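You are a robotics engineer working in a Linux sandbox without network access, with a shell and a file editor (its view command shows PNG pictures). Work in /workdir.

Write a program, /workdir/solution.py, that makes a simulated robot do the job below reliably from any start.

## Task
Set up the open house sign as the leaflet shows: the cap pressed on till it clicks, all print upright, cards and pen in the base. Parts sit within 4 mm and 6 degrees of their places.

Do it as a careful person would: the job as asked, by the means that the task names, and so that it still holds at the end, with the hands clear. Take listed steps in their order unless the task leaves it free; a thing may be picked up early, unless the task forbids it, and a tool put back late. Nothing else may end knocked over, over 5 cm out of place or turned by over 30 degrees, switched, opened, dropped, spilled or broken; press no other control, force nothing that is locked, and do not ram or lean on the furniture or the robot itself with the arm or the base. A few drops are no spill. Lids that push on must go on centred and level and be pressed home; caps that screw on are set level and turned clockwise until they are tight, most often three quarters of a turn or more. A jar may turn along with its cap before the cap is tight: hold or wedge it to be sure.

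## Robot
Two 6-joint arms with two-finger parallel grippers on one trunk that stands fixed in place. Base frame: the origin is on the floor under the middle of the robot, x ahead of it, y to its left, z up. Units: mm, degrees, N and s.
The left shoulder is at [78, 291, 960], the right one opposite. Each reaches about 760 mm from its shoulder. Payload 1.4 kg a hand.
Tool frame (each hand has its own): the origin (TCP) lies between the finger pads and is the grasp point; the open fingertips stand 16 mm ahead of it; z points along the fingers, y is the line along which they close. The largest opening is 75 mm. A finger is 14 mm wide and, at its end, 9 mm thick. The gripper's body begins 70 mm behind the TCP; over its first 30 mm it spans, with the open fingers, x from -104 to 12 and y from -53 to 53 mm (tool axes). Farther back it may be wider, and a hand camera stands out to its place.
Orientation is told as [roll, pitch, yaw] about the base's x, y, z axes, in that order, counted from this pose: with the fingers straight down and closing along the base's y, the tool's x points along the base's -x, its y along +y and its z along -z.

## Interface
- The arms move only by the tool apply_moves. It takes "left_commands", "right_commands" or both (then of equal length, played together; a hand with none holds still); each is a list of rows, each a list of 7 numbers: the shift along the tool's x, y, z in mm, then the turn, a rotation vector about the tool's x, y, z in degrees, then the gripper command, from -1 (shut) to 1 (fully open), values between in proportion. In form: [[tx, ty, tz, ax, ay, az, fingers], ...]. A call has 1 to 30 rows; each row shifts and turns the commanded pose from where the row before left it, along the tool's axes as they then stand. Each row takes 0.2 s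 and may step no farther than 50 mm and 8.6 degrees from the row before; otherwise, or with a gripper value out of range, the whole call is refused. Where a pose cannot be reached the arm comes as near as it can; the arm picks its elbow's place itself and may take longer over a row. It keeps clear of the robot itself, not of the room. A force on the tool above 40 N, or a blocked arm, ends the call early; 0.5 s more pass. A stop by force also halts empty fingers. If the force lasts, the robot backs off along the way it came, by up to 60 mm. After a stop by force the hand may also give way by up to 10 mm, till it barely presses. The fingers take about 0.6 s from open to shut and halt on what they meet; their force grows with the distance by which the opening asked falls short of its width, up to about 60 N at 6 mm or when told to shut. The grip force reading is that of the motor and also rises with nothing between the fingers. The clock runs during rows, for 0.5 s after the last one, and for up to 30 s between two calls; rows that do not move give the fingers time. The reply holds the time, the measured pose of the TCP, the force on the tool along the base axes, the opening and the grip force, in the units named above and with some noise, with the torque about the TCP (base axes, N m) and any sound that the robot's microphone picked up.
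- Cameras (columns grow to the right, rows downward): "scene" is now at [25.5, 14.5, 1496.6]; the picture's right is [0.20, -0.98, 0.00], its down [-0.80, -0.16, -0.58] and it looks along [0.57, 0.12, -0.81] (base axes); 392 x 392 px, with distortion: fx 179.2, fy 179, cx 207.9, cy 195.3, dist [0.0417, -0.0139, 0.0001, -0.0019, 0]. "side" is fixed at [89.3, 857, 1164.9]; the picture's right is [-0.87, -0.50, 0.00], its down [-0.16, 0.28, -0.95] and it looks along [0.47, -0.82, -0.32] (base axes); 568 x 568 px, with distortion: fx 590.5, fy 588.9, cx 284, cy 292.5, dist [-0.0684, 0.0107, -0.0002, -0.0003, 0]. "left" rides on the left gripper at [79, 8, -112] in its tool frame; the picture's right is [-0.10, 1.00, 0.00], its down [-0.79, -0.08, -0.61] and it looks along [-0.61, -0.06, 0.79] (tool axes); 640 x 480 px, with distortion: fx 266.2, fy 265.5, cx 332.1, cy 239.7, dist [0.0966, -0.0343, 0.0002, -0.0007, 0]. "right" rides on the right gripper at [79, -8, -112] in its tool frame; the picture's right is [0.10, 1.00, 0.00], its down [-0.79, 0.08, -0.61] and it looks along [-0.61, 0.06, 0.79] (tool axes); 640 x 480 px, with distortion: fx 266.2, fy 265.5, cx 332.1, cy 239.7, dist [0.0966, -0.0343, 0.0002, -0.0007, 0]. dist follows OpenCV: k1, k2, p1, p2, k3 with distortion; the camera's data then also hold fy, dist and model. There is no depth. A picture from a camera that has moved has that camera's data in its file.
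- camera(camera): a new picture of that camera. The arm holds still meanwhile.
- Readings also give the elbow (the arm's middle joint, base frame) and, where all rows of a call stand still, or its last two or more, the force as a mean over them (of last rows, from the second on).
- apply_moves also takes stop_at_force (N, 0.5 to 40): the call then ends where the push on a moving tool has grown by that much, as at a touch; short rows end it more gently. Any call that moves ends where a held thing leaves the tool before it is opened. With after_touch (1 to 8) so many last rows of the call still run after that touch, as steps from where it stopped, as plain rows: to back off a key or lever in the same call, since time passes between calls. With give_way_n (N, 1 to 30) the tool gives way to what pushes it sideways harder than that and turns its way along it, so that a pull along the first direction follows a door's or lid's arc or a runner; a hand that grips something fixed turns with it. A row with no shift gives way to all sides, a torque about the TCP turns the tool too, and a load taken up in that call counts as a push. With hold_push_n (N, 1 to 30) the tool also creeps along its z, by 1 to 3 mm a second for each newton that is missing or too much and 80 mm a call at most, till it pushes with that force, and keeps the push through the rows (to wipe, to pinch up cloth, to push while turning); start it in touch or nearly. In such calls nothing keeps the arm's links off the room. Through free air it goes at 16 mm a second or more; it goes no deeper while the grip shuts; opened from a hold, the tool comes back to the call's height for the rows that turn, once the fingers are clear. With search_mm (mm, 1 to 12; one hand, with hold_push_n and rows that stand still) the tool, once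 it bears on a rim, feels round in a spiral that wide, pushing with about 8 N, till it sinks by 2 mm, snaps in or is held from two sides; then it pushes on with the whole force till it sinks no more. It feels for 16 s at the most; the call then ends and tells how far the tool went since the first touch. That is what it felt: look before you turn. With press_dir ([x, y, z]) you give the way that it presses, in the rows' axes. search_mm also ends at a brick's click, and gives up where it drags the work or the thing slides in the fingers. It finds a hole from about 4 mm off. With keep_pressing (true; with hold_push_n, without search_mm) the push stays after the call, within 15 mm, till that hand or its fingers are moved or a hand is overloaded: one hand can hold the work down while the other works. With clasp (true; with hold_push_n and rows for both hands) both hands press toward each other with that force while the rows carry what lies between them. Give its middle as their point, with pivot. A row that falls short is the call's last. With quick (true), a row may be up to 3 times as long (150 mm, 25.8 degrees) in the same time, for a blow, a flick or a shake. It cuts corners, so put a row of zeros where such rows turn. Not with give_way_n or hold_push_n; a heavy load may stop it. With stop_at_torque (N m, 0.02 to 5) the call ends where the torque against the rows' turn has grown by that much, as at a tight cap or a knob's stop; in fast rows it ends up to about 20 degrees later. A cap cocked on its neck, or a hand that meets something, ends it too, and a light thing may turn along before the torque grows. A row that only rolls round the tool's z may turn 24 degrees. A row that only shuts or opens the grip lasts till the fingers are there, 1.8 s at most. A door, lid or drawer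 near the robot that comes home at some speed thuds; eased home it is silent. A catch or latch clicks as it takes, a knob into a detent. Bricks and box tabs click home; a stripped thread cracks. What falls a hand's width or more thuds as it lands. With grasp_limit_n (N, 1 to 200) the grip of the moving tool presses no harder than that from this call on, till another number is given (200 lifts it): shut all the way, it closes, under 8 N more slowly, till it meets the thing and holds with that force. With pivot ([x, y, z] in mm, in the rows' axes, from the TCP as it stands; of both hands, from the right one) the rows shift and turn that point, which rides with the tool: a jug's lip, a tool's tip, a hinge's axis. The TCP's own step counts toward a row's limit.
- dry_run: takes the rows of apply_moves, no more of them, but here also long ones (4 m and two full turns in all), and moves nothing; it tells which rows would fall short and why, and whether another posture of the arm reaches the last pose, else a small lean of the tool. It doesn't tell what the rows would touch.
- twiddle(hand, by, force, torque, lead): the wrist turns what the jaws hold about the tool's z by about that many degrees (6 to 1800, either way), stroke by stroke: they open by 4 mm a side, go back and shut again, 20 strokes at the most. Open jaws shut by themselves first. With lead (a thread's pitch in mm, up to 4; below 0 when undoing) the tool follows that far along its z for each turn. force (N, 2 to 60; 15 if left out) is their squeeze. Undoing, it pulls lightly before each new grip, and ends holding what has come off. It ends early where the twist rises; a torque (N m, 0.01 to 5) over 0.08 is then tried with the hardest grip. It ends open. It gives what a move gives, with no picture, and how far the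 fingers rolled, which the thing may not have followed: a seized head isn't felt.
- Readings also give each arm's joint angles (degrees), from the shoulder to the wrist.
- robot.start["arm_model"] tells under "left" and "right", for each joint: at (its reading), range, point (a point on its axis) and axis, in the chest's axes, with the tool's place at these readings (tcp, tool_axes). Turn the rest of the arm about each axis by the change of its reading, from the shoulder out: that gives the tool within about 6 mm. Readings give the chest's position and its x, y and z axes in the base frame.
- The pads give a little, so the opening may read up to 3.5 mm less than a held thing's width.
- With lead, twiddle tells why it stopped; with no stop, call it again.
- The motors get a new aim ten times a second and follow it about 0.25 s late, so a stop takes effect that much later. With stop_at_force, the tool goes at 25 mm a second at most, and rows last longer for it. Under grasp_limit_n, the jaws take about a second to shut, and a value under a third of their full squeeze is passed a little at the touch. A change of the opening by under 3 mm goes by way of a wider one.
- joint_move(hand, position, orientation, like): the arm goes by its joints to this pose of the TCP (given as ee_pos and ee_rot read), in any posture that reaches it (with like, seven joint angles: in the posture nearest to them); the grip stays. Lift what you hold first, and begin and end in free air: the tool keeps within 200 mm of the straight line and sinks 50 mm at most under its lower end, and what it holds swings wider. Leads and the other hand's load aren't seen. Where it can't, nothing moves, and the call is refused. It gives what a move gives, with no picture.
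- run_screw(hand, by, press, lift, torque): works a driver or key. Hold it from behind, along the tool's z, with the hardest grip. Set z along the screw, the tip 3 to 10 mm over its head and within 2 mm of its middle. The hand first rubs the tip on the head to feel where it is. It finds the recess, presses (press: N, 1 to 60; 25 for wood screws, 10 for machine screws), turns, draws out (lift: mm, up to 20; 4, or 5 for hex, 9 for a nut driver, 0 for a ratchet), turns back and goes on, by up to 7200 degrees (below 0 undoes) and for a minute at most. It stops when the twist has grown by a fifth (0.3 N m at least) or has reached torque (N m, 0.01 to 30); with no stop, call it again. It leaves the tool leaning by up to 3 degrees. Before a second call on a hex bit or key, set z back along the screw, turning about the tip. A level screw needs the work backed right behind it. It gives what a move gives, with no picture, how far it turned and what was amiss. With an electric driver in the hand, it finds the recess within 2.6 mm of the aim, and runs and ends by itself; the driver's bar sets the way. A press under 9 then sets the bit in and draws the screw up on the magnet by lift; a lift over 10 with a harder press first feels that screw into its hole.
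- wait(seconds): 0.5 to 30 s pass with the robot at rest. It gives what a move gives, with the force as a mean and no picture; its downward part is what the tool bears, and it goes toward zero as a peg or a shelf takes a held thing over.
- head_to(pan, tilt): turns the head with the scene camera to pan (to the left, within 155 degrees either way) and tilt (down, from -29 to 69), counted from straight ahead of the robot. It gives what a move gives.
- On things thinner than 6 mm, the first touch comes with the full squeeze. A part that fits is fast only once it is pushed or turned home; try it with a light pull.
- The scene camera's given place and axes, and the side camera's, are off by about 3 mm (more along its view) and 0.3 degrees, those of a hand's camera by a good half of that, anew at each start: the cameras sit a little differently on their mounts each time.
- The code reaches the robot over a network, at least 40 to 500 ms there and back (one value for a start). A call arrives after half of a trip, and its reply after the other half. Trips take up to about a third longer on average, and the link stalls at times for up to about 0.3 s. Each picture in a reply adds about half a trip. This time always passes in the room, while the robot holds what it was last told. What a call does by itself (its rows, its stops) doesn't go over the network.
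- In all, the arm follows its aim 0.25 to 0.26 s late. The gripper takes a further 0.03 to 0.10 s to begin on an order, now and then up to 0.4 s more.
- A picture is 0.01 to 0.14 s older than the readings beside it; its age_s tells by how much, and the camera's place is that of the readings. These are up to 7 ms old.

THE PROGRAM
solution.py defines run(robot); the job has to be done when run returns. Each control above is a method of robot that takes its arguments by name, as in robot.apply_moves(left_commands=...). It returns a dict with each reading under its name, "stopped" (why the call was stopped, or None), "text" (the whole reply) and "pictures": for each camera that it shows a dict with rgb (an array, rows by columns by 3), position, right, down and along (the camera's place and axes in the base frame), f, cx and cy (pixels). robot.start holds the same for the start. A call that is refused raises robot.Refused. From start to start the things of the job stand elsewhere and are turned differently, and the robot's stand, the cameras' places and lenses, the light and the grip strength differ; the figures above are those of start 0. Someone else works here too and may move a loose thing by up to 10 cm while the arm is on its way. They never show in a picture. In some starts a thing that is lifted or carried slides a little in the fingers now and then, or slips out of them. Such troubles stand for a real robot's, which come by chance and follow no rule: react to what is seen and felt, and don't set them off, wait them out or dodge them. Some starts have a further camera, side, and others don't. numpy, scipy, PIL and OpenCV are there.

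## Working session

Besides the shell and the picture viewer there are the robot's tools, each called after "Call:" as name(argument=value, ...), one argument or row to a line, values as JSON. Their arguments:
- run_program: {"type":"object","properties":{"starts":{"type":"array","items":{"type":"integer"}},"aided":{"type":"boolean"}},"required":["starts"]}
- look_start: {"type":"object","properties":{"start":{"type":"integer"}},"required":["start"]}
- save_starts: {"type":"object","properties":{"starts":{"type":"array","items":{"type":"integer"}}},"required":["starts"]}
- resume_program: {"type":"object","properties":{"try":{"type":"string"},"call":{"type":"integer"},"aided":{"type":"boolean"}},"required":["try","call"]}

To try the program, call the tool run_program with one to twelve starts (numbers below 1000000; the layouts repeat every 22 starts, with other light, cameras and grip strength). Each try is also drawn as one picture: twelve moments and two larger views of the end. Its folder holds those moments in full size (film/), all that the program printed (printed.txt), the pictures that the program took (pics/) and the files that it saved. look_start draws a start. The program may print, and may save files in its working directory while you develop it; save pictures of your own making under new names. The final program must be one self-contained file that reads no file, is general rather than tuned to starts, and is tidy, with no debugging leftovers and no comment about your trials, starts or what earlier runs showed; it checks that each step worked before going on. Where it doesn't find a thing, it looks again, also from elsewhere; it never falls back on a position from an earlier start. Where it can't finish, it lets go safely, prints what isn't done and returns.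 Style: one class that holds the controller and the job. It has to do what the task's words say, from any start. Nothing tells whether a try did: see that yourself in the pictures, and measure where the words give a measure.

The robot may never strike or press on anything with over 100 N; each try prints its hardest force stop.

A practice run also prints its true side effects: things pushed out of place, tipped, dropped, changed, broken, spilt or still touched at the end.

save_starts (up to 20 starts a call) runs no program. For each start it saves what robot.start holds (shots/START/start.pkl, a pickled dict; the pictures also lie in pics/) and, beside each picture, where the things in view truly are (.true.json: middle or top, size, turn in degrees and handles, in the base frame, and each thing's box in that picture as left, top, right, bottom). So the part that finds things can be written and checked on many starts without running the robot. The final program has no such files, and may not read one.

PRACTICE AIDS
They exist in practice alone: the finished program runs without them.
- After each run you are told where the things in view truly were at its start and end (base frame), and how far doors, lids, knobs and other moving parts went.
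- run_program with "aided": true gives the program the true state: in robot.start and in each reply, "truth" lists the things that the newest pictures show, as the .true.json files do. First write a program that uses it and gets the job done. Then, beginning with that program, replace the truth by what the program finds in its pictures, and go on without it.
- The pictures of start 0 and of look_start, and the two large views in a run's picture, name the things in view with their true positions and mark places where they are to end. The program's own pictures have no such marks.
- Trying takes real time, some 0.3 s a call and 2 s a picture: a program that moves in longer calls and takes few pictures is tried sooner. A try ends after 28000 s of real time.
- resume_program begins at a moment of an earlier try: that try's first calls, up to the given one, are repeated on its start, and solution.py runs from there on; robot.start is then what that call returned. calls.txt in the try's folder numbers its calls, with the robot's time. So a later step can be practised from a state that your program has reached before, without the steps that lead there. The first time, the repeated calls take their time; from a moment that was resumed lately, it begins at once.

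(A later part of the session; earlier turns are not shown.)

View /workdir/view/a.png

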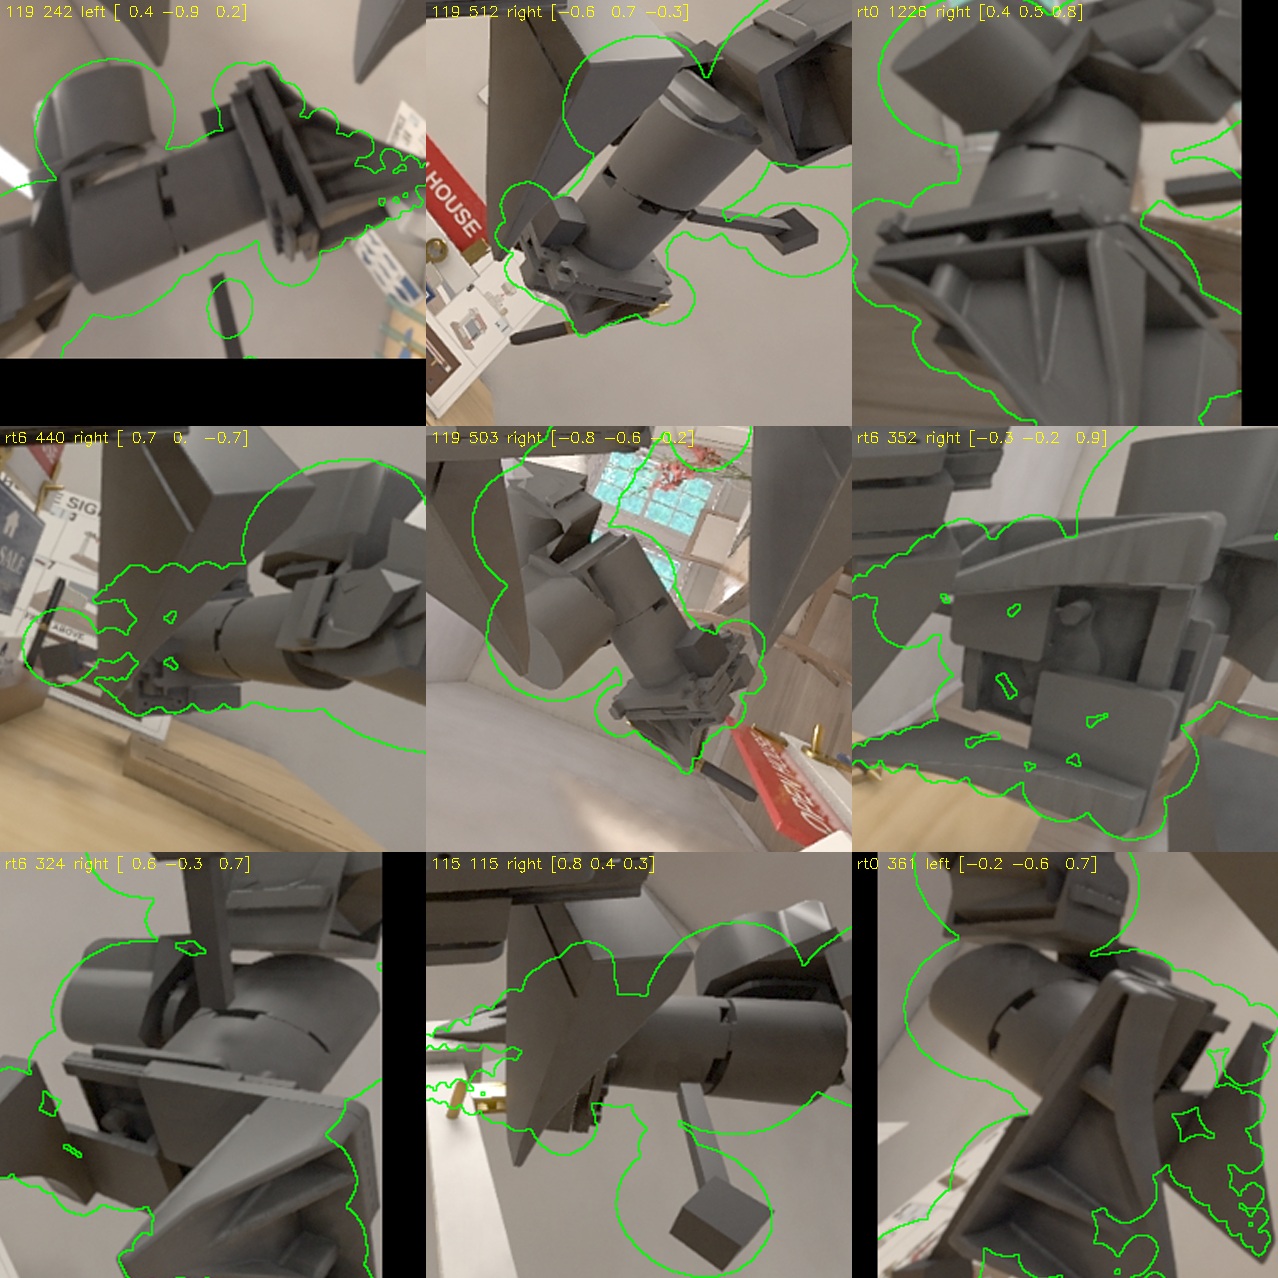

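```bash
cd /workdir; ls; wc -l src/*.py dev/dbg.py; ls tools; ls tries 2>/dev/null | tail -5; nproc; free -g
```

```text
dev
geo.pkl
geo0.pkl
pics
runs
shots
solution.py
src
start0
tools
view
   163 src/a_geom.py
   190 src/b_shapes.py
   265 src/c_vision.py
   112 src/d_job.py
   582 src/e_class.py
   159 src/f_plan.py
   290 src/g_work.py
   177 src/h_run.py
   125 dev/dbg.py
  2063 total
ba.py
ba2.py
balls.py
bloom.py
build.sh
cal.py
col.py
col2.py
col3.py
crop.py
data.py
dia.py
ed.py
fall.sh
fnd.py
fr.py
fr2.py
full.sh
l.sh
land.py
lay.py
leaf.py
m.py
maps.py
mont.py
ov.py
plan2.py
plan3.py
plan_all.py
qual.py
rect.py
res.sh
s.sh
st.py
t1.py
t2.py
t3.py
t4.py
t5.py
t6.py
t7.py
z.py
2
               total        used        free      shared  buff/cache   available
Mem:               3           0           2           0           0           3
Swap:              0           0           0
```

```bash
cd /workdir; cat src/a_geom.py src/b_shapes.py
```

```text
"""Sets up the open house sign: base, post, arm, cap, panel, strip, cards and pen.

The parts' edges are fitted to the pictures, and one Kalman filter keeps both their poses and
the errors of the arms' readings. Grasps, hand-overs and ways are planned from that estimate.
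Units are mm, N and degrees; only rotation vectors and twists are in radians.
"""
import collections
import contextlib
import itertools
from types import SimpleNamespace as Record

import cv2
import numpy as np
from scipy import ndimage
from scipy.linalg import block_diag
from scipy.spatial.transform import Rotation

X, Y, Z = np.eye(3)
HANDS = ('left', 'right')
OTHER = {'left': 'right', 'right': 'left'}
TABLE = 740.0


# ---------------------------------------------------------------- rigid motions

def unit(v):
    v = np.asarray(v, float)
    return v / np.maximum(np.linalg.norm(v, axis=-1, keepdims=True), 1e-12)


def skew(v):
    return np.cross(np.eye(3), np.asarray(v, float)[..., None, :])


def shift(offset):
    offset = np.asarray(offset, float)
    pose = np.tile(np.eye(4), offset.shape[:-1] + (1, 1))
    pose[..., :3, 3] = offset
    return pose


def turn(axis, degrees):
    angle = np.radians(degrees)[..., None, None]
    k = skew(axis)
    pose = shift(np.zeros(angle.shape[:-2] + (3,)))
    pose[..., :3, :3] += np.sin(angle) * k + (1 - np.cos(angle)) * (k @ k)
    return pose


def frame(origin, z, towards_x):
    """The pose at origin with this z axis and its x axis as near to towards_x as may be."""
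    z = unit(z)
    y = unit(np.cross(z, towards_x))
    pose = shift(origin + 0 * y)
    pose[..., :3, :3] = np.stack(np.broadcast_arrays(np.cross(y, z), y, z), -1)
    return pose


def inverse(pose):
    back = shift(-np.einsum('...ji,...j->...i', pose[..., :3, :3], pose[..., :3, 3]))
    back[..., :3, :3] = np.swapaxes(pose[..., :3, :3], -1, -2)
    return back


def carry(pose, points):
    """Points of the pose's frame in the outer frame; many poses give many sets of points."""
    moved = np.asarray(points, float) @ np.swapaxes(pose[..., :3, :3], -1, -2)
    return moved + (pose[..., None, :3, 3] if np.ndim(points) > 1 else pose[..., :3, 3])


def motion(twist):
    pose = shift(twist[:3])
    pose[:3, :3] = Rotation.from_rotvec(np.array(twist[3:])).as_matrix()
    return pose


def twist_of(pose):
    return np.r_[pose[:3, 3], Rotation.from_matrix(pose[:3, :3]).as_rotvec()]


def adjoint(pose):
    r = pose[:3, :3]
    return np.block([[r, skew(pose[:3, 3]) @ r], [0 * r, r]])


def spread(mm, degrees):
    """Standard deviations of a twist."""
    return np.r_[np.broadcast_to(mm, 3), np.radians(np.broadcast_to(degrees, 3))]


def apart(a, b, point=(0, 0, 0)):
    """How far two poses differ: in mm at the point, and in degrees."""
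    cosine = (np.einsum('...ij,...ij->...', a[..., :3, :3], b[..., :3, :3]) - 1) / 2
    return (np.linalg.norm(carry(a, point) - carry(b, point), axis=-1),
            np.degrees(np.arccos(np.clip(cosine, -1, 1))))


# ---------------------------------------------------------------- the arms

SIDE = {'left': -1, 'right': 1}
SHOULDER = {hand: np.array([60., -300. * side, 960.]) for hand, side in SIDE.items()}
LINKS = np.array([[0, 0, 0], [20, 0, 0], [0, 0, 264], [-60, 0, 245], [0, 0, 74], [0, 0, 0.]])
TCP = np.array([44, 0, 166.3])
LIMITS = np.array([[-148, 173], [-88, 118], [2, 175], [-88, 88], [2, 178], [-118, 118.]])
STIFFNESS = np.array([80, 80, 80, 10, 10, 10.])           # N m per radian
FRICTION = np.array([[.4, .33, .3, 1.1, .97, .85], [0, .135, .14, .2, 0, 0]])   # degrees of lag: plain, per N m
JERK = np.array([.12, .27, .35, .28, .15, .17])           # degrees by which a sticking joint misses its aim
SWEEP = np.array([1, 1, .7, .4, .4, .2])                  # how much a degree of each joint moves the arm
FINGERS_DOWN = np.diag([-1., 1., -1.])
FINGERTIP = 16.
OPEN = 75.


def chain(hand, q):
    """The tool's pose, and a point and the axis of each joint, for joint angles q."""
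    side = SIDE[hand]
    pose = shift(SHOULDER[hand])
    points, axes = [], []
    for j, axis in enumerate((Z * side, Y, Y, Y, X * side, Z * side)):
        pose = pose @ shift(LINKS[j]) @ turn(axis, q[..., j] - (90 if j == 4 else 0))
        points.append(pose[..., :3, 3])
        axes.append(pose[..., :3, :3] @ axis)
    return pose @ shift(TCP), np.stack(points, -2), np.stack(axes, -2)


def jacobian(hand, q, point):
    """Speed of a point that rides with the tool, and the tool's spin, per radian of each joint."""
    _, points, axes = chain(hand, q)
    return np.vstack([np.cross(axes, point - points).T, axes.T])


def solve_joints(hand, pose):
    """Joint angles for poses of the tool, and the mm that the elbow could still stretch."""
    mirror = np.array([1, SIDE[hand], 1])
    x, z = pose[..., :3, 0] * mirror, pose[..., :3, 2] * mirror
    wrist = (pose[..., :3, 3] - SHOULDER[hand]) * mirror - TCP[2] * z - TCP[0] * x
    pan = np.arctan2(wrist[..., 1], wrist[..., 0])
    c, s = np.cos(pan), np.sin(pan)
    (z_out, z_side), (x_out, x_side) = [(v[..., 0] * c + v[..., 1] * s, v[..., 1] * c - v[..., 0] * s)
                                        for v in (z, x)]
    pitch = np.arctan2(-z[..., 2], z_out)
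    swing = -np.arcsin(np.clip(z_side, -1, 1))
    c, s = np.cos(pitch), np.sin(pitch)
    roll = np.arctan2((x_out * c - x[..., 2] * s) * np.sin(swing) + x_side * np.cos(swing),
                      -x_out * s - x[..., 2] * c)
    out = np.hypot(wrist[..., 0], wrist[..., 1]) - LINKS[1, 0] - LINKS[4, 2] * c
    up = wrist[..., 2] + LINKS[4, 2] * s
    upper, fore, span = LINKS[2, 2], np.linalg.norm(LINKS[3]), np.hypot(out, up)
    bend = np.arccos(np.clip((span ** 2 - upper ** 2 - fore ** 2) / (2 * upper * fore), -1, 1))
    lift = np.arctan2(out, up) - np.arctan2(fore * np.sin(bend), upper + fore * np.cos(bend))
    elbow = bend + np.arctan2(-LINKS[3, 0], LINKS[3, 2])
    q = np.stack([pan, lift, elbow, pitch + np.pi / 2 - lift - elbow, swing + np.pi / 2, roll], -1)
    return np.degrees(q), upper + fore - span


def gravity_torque(points, axes, tool):
    """The arm's own weight about each joint, N m."""
    masses = ((1, 1.2, points[..., 1:3, :].mean(-2)), (2, 1., points[..., 2:4, :].mean(-2)),
              (4, .5, points[..., 4, :]), (5, .9, carry(tool, (-44, 0, -100))))
    return sum((np.arange(6) <= last) * (np.cross(centre[..., None, :] - points, -Z) * axes).sum(-1) * kg * 9.81e-3
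               for last, kg, centre in masses)


# ---------------------------------------------------------------- shapes
# A part's frame has x to the right, y to the back and z up, as it stands in the finished sign.

# Brightness, warmth and redness beside the table's, as logarithms: means, then spreads.
COLOURS = {'table': ((.03, 0, -.01), (.25, .07, .025)), 'paper': ((.25, -.38, -.02), (.42, .15, .04)),
           'brown': ((-.62, .06, .12), (.33, .15, .05)), 'hole': ((-1.45, .08, .2), (.5, .25, .1)),
           'gold': ((-.4, .45, -.06), (.4, .35, .08)), 'black': ((-1.15, -.2, .03), (.4, .22, .06)),
           'navy': ((-.85, -.7, .14), (.35, .22, .13)), 'red': ((-.75, .7, .65), (.35, .25, .2))}
HUES = list(COLOURS) + ['white']


def quad(x0, x1, y0, y1, z):
    return np.array([[x0, y0, z], [x1, y0, z], [x1, y1, z], [x0, y1, z]], float)


def square(width, z, x=0, y=0):
    return quad(x - width / 2, x + width / 2, y - width / 2, y + width / 2, z)


def circle(centre, radius, u, v):
    angles = np.arange(12) * np.pi / 6
    return centre + radius * 1.023 * (np.outer(np.cos(angles), u) + np.outer(np.sin(angles), v))


def edge(a, b, face=0 * Z, other_face=0 * Z, radii=(0, 0), outline=False):
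    """A row: the ends, the normals of the faces beside it, a rod's radii, whether only an outline shows."""
    return np.r_[a, b, face, other_face, radii, outline]


def dots(points, colour, face, other_face=None):
    """Rows: a place and its colour. With two faces, a place beside their edge that lacks the colour."""
    rest = np.r_[face, face if other_face is None else other_face, HUES.index(colour), other_face is None]
    return [np.r_[point, rest] for point in points]


def piece(edges=(), solids=(), boxes=(), marks=()):
    return Record(edges=list(edges), solids=list(solids), boxes=list(boxes), dots=list(marks))


def prism(low, high, colour=None, draw='bottom top sides', outline=False):
    """The convex solid between two quads."""
    corners = np.vstack([low, high])
    faces = [low, high] + [np.array([low[i - 1], low[i], high[i], high[i - 1]]) for i in range(4)]
    normals = [unit(np.cross(f[2] - f[0], f[3] - f[1])) for f in faces]
    normals = [n * np.sign(n @ (f.mean(0) - corners.mean(0))) for n, f in zip(normals, faces)]
    made = piece(solids=[[np.r_[n, n @ f[0]] for n, f in zip(normals, faces)]],
                 boxes=[[corners.min(0), corners.max(0)]])

    def fractions(a, b):
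        count = min(int(np.linalg.norm(b - a) / 22) + 1, 6)
        return (np.arange(count)[:, None] + .5) / count

    for i in range(4):
        for kind, a, b, m, n in (('bottom', low[i - 1], low[i], 0, 2 + i), ('top', high[i - 1], high[i], 1, 2 + i),
                                 ('sides', low[i], high[i], 2 + i, 2 + (i + 1) % 4)):
            if kind in draw:
                made.edges.append(edge(a, b, normals[m], normals[n], outline=outline))
            if colour and (kind in draw or not draw):
                beside = a + (b - a) * fractions(a, b) + 4 * (normals[m] + normals[n])
                made.dots += dots(beside, colour, normals[m], normals[n])
    for f, n in zip(faces, normals):
        if colour and min(np.linalg.norm(f[1] - f[0]), np.linalg.norm(f[2] - f[1])) > 8:
            made.dots += dots([(f[0] * (1 - s) + f[1] * s) * (1 - t) + (f[3] * (1 - s) + f[2] * s) * t
                               for s in fractions(f[0], f[1]) for t in fractions(f[1], f[2])], colour, n)
    return made


def block(x0, x1, y0, y1, z0, z1, *args, **kwargs):
    return prism(quad(x0, x1, y0, y1, z0), quad(x0, x1, y0, y1, z1), *args, **kwargs)


def rim(corners):
    return piece(edge(a, b, Z, Z) for a, b in zip(corners, np.roll(corners, 1, 0)))


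def rod(points, *radii):
    radii = np.broadcast_to(radii, 2)
    return piece(edge(a, b, radii=radii * s) for a, b in zip(points, points[1:]) for s in (1, -1))


def paint(colour, face, *points):
    return piece(marks=dots(points, colour, face))


def shape(*pieces, boxes=None):
    """Edges and coloured dots for the cameras, solids that hide things, boxes and balls that collide."""
    made = Record(**{key: np.array([row for p in pieces for row in getattr(p, key)], float)
                     for key in ('edges', 'solids', 'boxes', 'dots')})
    if boxes is not None:
        made.boxes = np.array(boxes, float)
    made.dots = made.dots.reshape(-1, 11)
    depth = (np.einsum('sfk,nk->nsf', made.solids[..., :3], made.dots[:, :3]) - made.solids[..., 3]).max(2)
    made.dots = made.dots[np.where(made.dots[:, 10] > 0, depth.min(1) > -.5, depth.min(1) > 3)]
    low, high = made.boxes[:, 0].min(0), made.boxes[:, 1].max(0)
    made.centre = (low + high) / 2
    made.corners = np.array([c for box in made.boxes for c in itertools.product(*box.T)])
    made.points = np.unique([p for a, b in made.boxes for p in itertools.product(
        *[np.linspace(s, t, int((t - s) / 40) + 2) for s, t in zip(a, b)])], axis=0)
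    return made


SOCKET = np.array([-90, 22, 38.])
SLOT = np.array([-5, -30, 38.])
PEN_HOLE = np.array([100, -30, 38.])
RINGS = np.array([[-50, 0, 127.], [50, 0, 127.]])
PEGS = np.array([[[x, -7, 12], [x, -27, 17.5]] for x in (65, 165)])

SHAPES = {
    'base': shape(block(-125, 125, -55, 55, 0, 38, 'brown'), rim(square(26.8, 38, *SOCKET[:2])),
                  rim(quad(-50.75, 40.75, -38.8, -21.2, 38)), rim(circle(PEN_HOLE, 6.9, X, Y)),
                  paint('hole', Z, *square(10, 38, *SOCKET[:2]), PEN_HOLE, *(SLOT + np.outer(range(-36, 37, 12), X))),
                  boxes=[[(-125, -21, 0), (125, 55, 38)], [(-125, -55, 0), (125, -39, 38)],
                         [(-125, -55, 0), (-51, 55, 38)], [(41, -55, 0), (125, 55, 38)]]),
    'leaflet': shape(block(-210, 210, 0, 3, 0, 304, None, outline=True),
                     paint('paper', -Y, *[(x, 0, z) for x in (-200, -150, -60, -20) for z in range(15, 100, 20)],
                           *[(x, 0, z) for x in (-203, 203) for z in range(20, 300, 30)]),
                     paint('brown', -Y, *[(x, 0, z) for x in (45, 70, 150, 175) for z in (22, 34, 72)]),
                     piece(marks=dots([(x, 0, -14) for x in range(-200, 201, 25)]
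                                      + [(x, 0, z) for x in (-220, 220) for z in range(20, 300, 30)], 'paper', -Y, Y))),
    'panel': shape(block(-80, 80, -1.5, 1.5, 0, 104.5, 'navy', outline=True),
                   *[rod(circle(ring, 8.3, X, Z)[np.arange(-2, 9)], 2.5) for ring in RINGS],
                   *[rod([ring - 21 * Z, ring - 12 * Z], 4) for ring in RINGS],
                   paint('gold', -Y, *[ring + offset for ring in RINGS for offset in (8.4 * X, -8.4 * X, -14 * Z)]),
                   boxes=[[(-80, -2.5, 0), (80, 2.5, 105)]] + [[r + (-11, -2.5, -22), r + (11, 2.5, 11)] for r in RINGS]),
    'strip': shape(block(-75, 75, -2, 2, 0, 42, 'red', outline=True)),
    'arm': shape(prism(square(32, 0), square(32, 35), 'white'), rim(square(19, 35)),
                 block(-40, -15, -7, 7, 0, 23.7, 'white'), block(15, 205, -7, 7, 0, 23.7, 'white'),
                 *[block(x, x + 13, -5.5, 5.5, 24, 46, 'gold', '') for x in (36.5, 181)],
                 *[rod(peg, 2.9) for peg in PEGS],
                 piece(boxes=[[peg.min(0) - (3, 0, 3), peg.max(0) + (3, 0, 3)] for peg in PEGS])),
    'post': shape(prism(square(22.5, 0), square(25.9, 2), None, 'bottom'), prism(square(25.9, 2), square(25.9, 200), 'white'),
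                  prism(square(17.9, 199), square(17.9, 253), 'white', 'top sides'),
                  prism(square(17.9, 253), square(15, 255), None, 'top')),
    'cards': shape(block(-44.5, 44.5, -8, 8, 0, 51, 'white'), paint('navy', -Y, (0, -8, 41), (-2, -8, 40), (2, -8, 40))),
    'pen': shape(rod([Z, 9 * Z], 1.2, 4), rod([9 * Z, 18 * Z], 4, 5.75), rod([18 * Z, 127 * Z], 5.75), rod([128 * Z, 133 * Z], 5.3, 2.8),
                 piece(edge(18 * Z + 5.4 * v - 2.5 * u, 18 * Z + 5.4 * v + 2.5 * u, v, v)
                       for u, v in ((X, Y), (X, -Y), (Y, X), (Y, -X))),
                 prism(square(9, 19), square(9, 132), 'black', ''), prism(square(2, 0), square(9, 19), None, ''),
                 paint('gold', -Y, (0, -3, 9), (0, -4, 12), (0, -4.5, 15))),
    'cap': shape(prism(square(32, 0), square(32, 19), 'white', 'bottom sides'), prism(square(35.7, 18.8), square(35.7, 20.3)),
                 prism(square(35.7, 20.3), square(13, 36), 'white', 'top sides')),
    'holder': shape(block(-90, 90, -45, 45, 0, 18, None, 'top sides'), rim(quad(-82, 82, 25, 31, 18))),
    'pen rest': shape(block(-24, 24, -43, -34, 0, 15, None, ''), block(-24, 24, 35, 45, 0, 15, None, ''),
                      block(-5, 5, -45, 45, 0, 6, None, '')),
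}


def hand_solids(width):
    """What the gripper hides from a camera, in the tool's frame."""
    pieces = [block(-110, 16, -58, 58, -200, -66)]
    for s in (-1, 1):
        def section(x0, x1, thick, z):
            return quad(x0, x1, *sorted((s * (width / 2 - 1.2), s * (width / 2 + thick))), z)
        pieces += [prism(section(-110, 12, 34, -68), section(-38, 9, 18, -14)),
                   prism(section(-38, 9, 18, -15), section(-7, 8, 7, 18))]
    return np.array([p.solids[0] for p in pieces])


# Balls (x, z, radius) that fill one finger, and balls (x, y, z, radius) for the rest of the hand.
FINGER_BALLS = np.array([[-2, 12.5, 3.5], [2, 12.5, 3.5], [1, 5, 4.5], [-8, 5, 4.5], [0, -5, 6], [-14, -5, 6],
                         [-2, -17, 8], [-28, -18, 8], [-5, -32, 11], [-27, -33, 11], [-48, -34, 10],
                         [-8, -48, 14], [-40, -50, 14], [-70, -52, 14], [-93, -58, 13]])
HAND_BALLS = np.array([[x, y, -76, 20] for x in (-86, -46, -6) for y in (-35, 0, 35)]
                      + [[-44, 0, z, 36] for z in (-105, -135)] + [[85, 0, -122, 26], [48, 0, -120, 12], [15, 0, -120, 12]])


def hand_balls(width):
    x, z, radius = FINGER_BALLS.T
    return np.vstack([np.c_[x, s * (width / 2 + radius), z, radius] for s in (-1, 1)] + [HAND_BALLS])


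def arm_balls(hand, points, axes):
    """Centres and radii of balls along the upper arm, the forearm and the wrist, and for the motor beside the wrist."""
    shares = ((1, .6), (2, 0), (2, .25), (2, .5), (2, .75), (3, 0), (4, 0))
    centres = [points[..., j, :] * (1 - t) + points[..., j + 1, :] * t for j, t in shares]
    motor = points[..., 4, :] - 66 * SIDE[hand] * axes[..., 4, :]
    return np.stack(centres + [motor], -2), np.array([50, 55, 50, 45, 45, 50, 43, 43.])


def box_distance(points, boxes):
    """Signed distance of points from the nearest of the boxes."""
    nearest = np.inf
    for low, high in boxes:
        out = np.maximum(low - points, points - high)
        deepest = np.maximum(np.maximum(out[..., 0], out[..., 1]), out[..., 2])
        out = np.maximum(out, 0)
        nearest = np.minimum(nearest, np.sqrt(np.einsum('...k,...k->...', out, out)) + np.minimum(deepest, 0))
    return nearest
```

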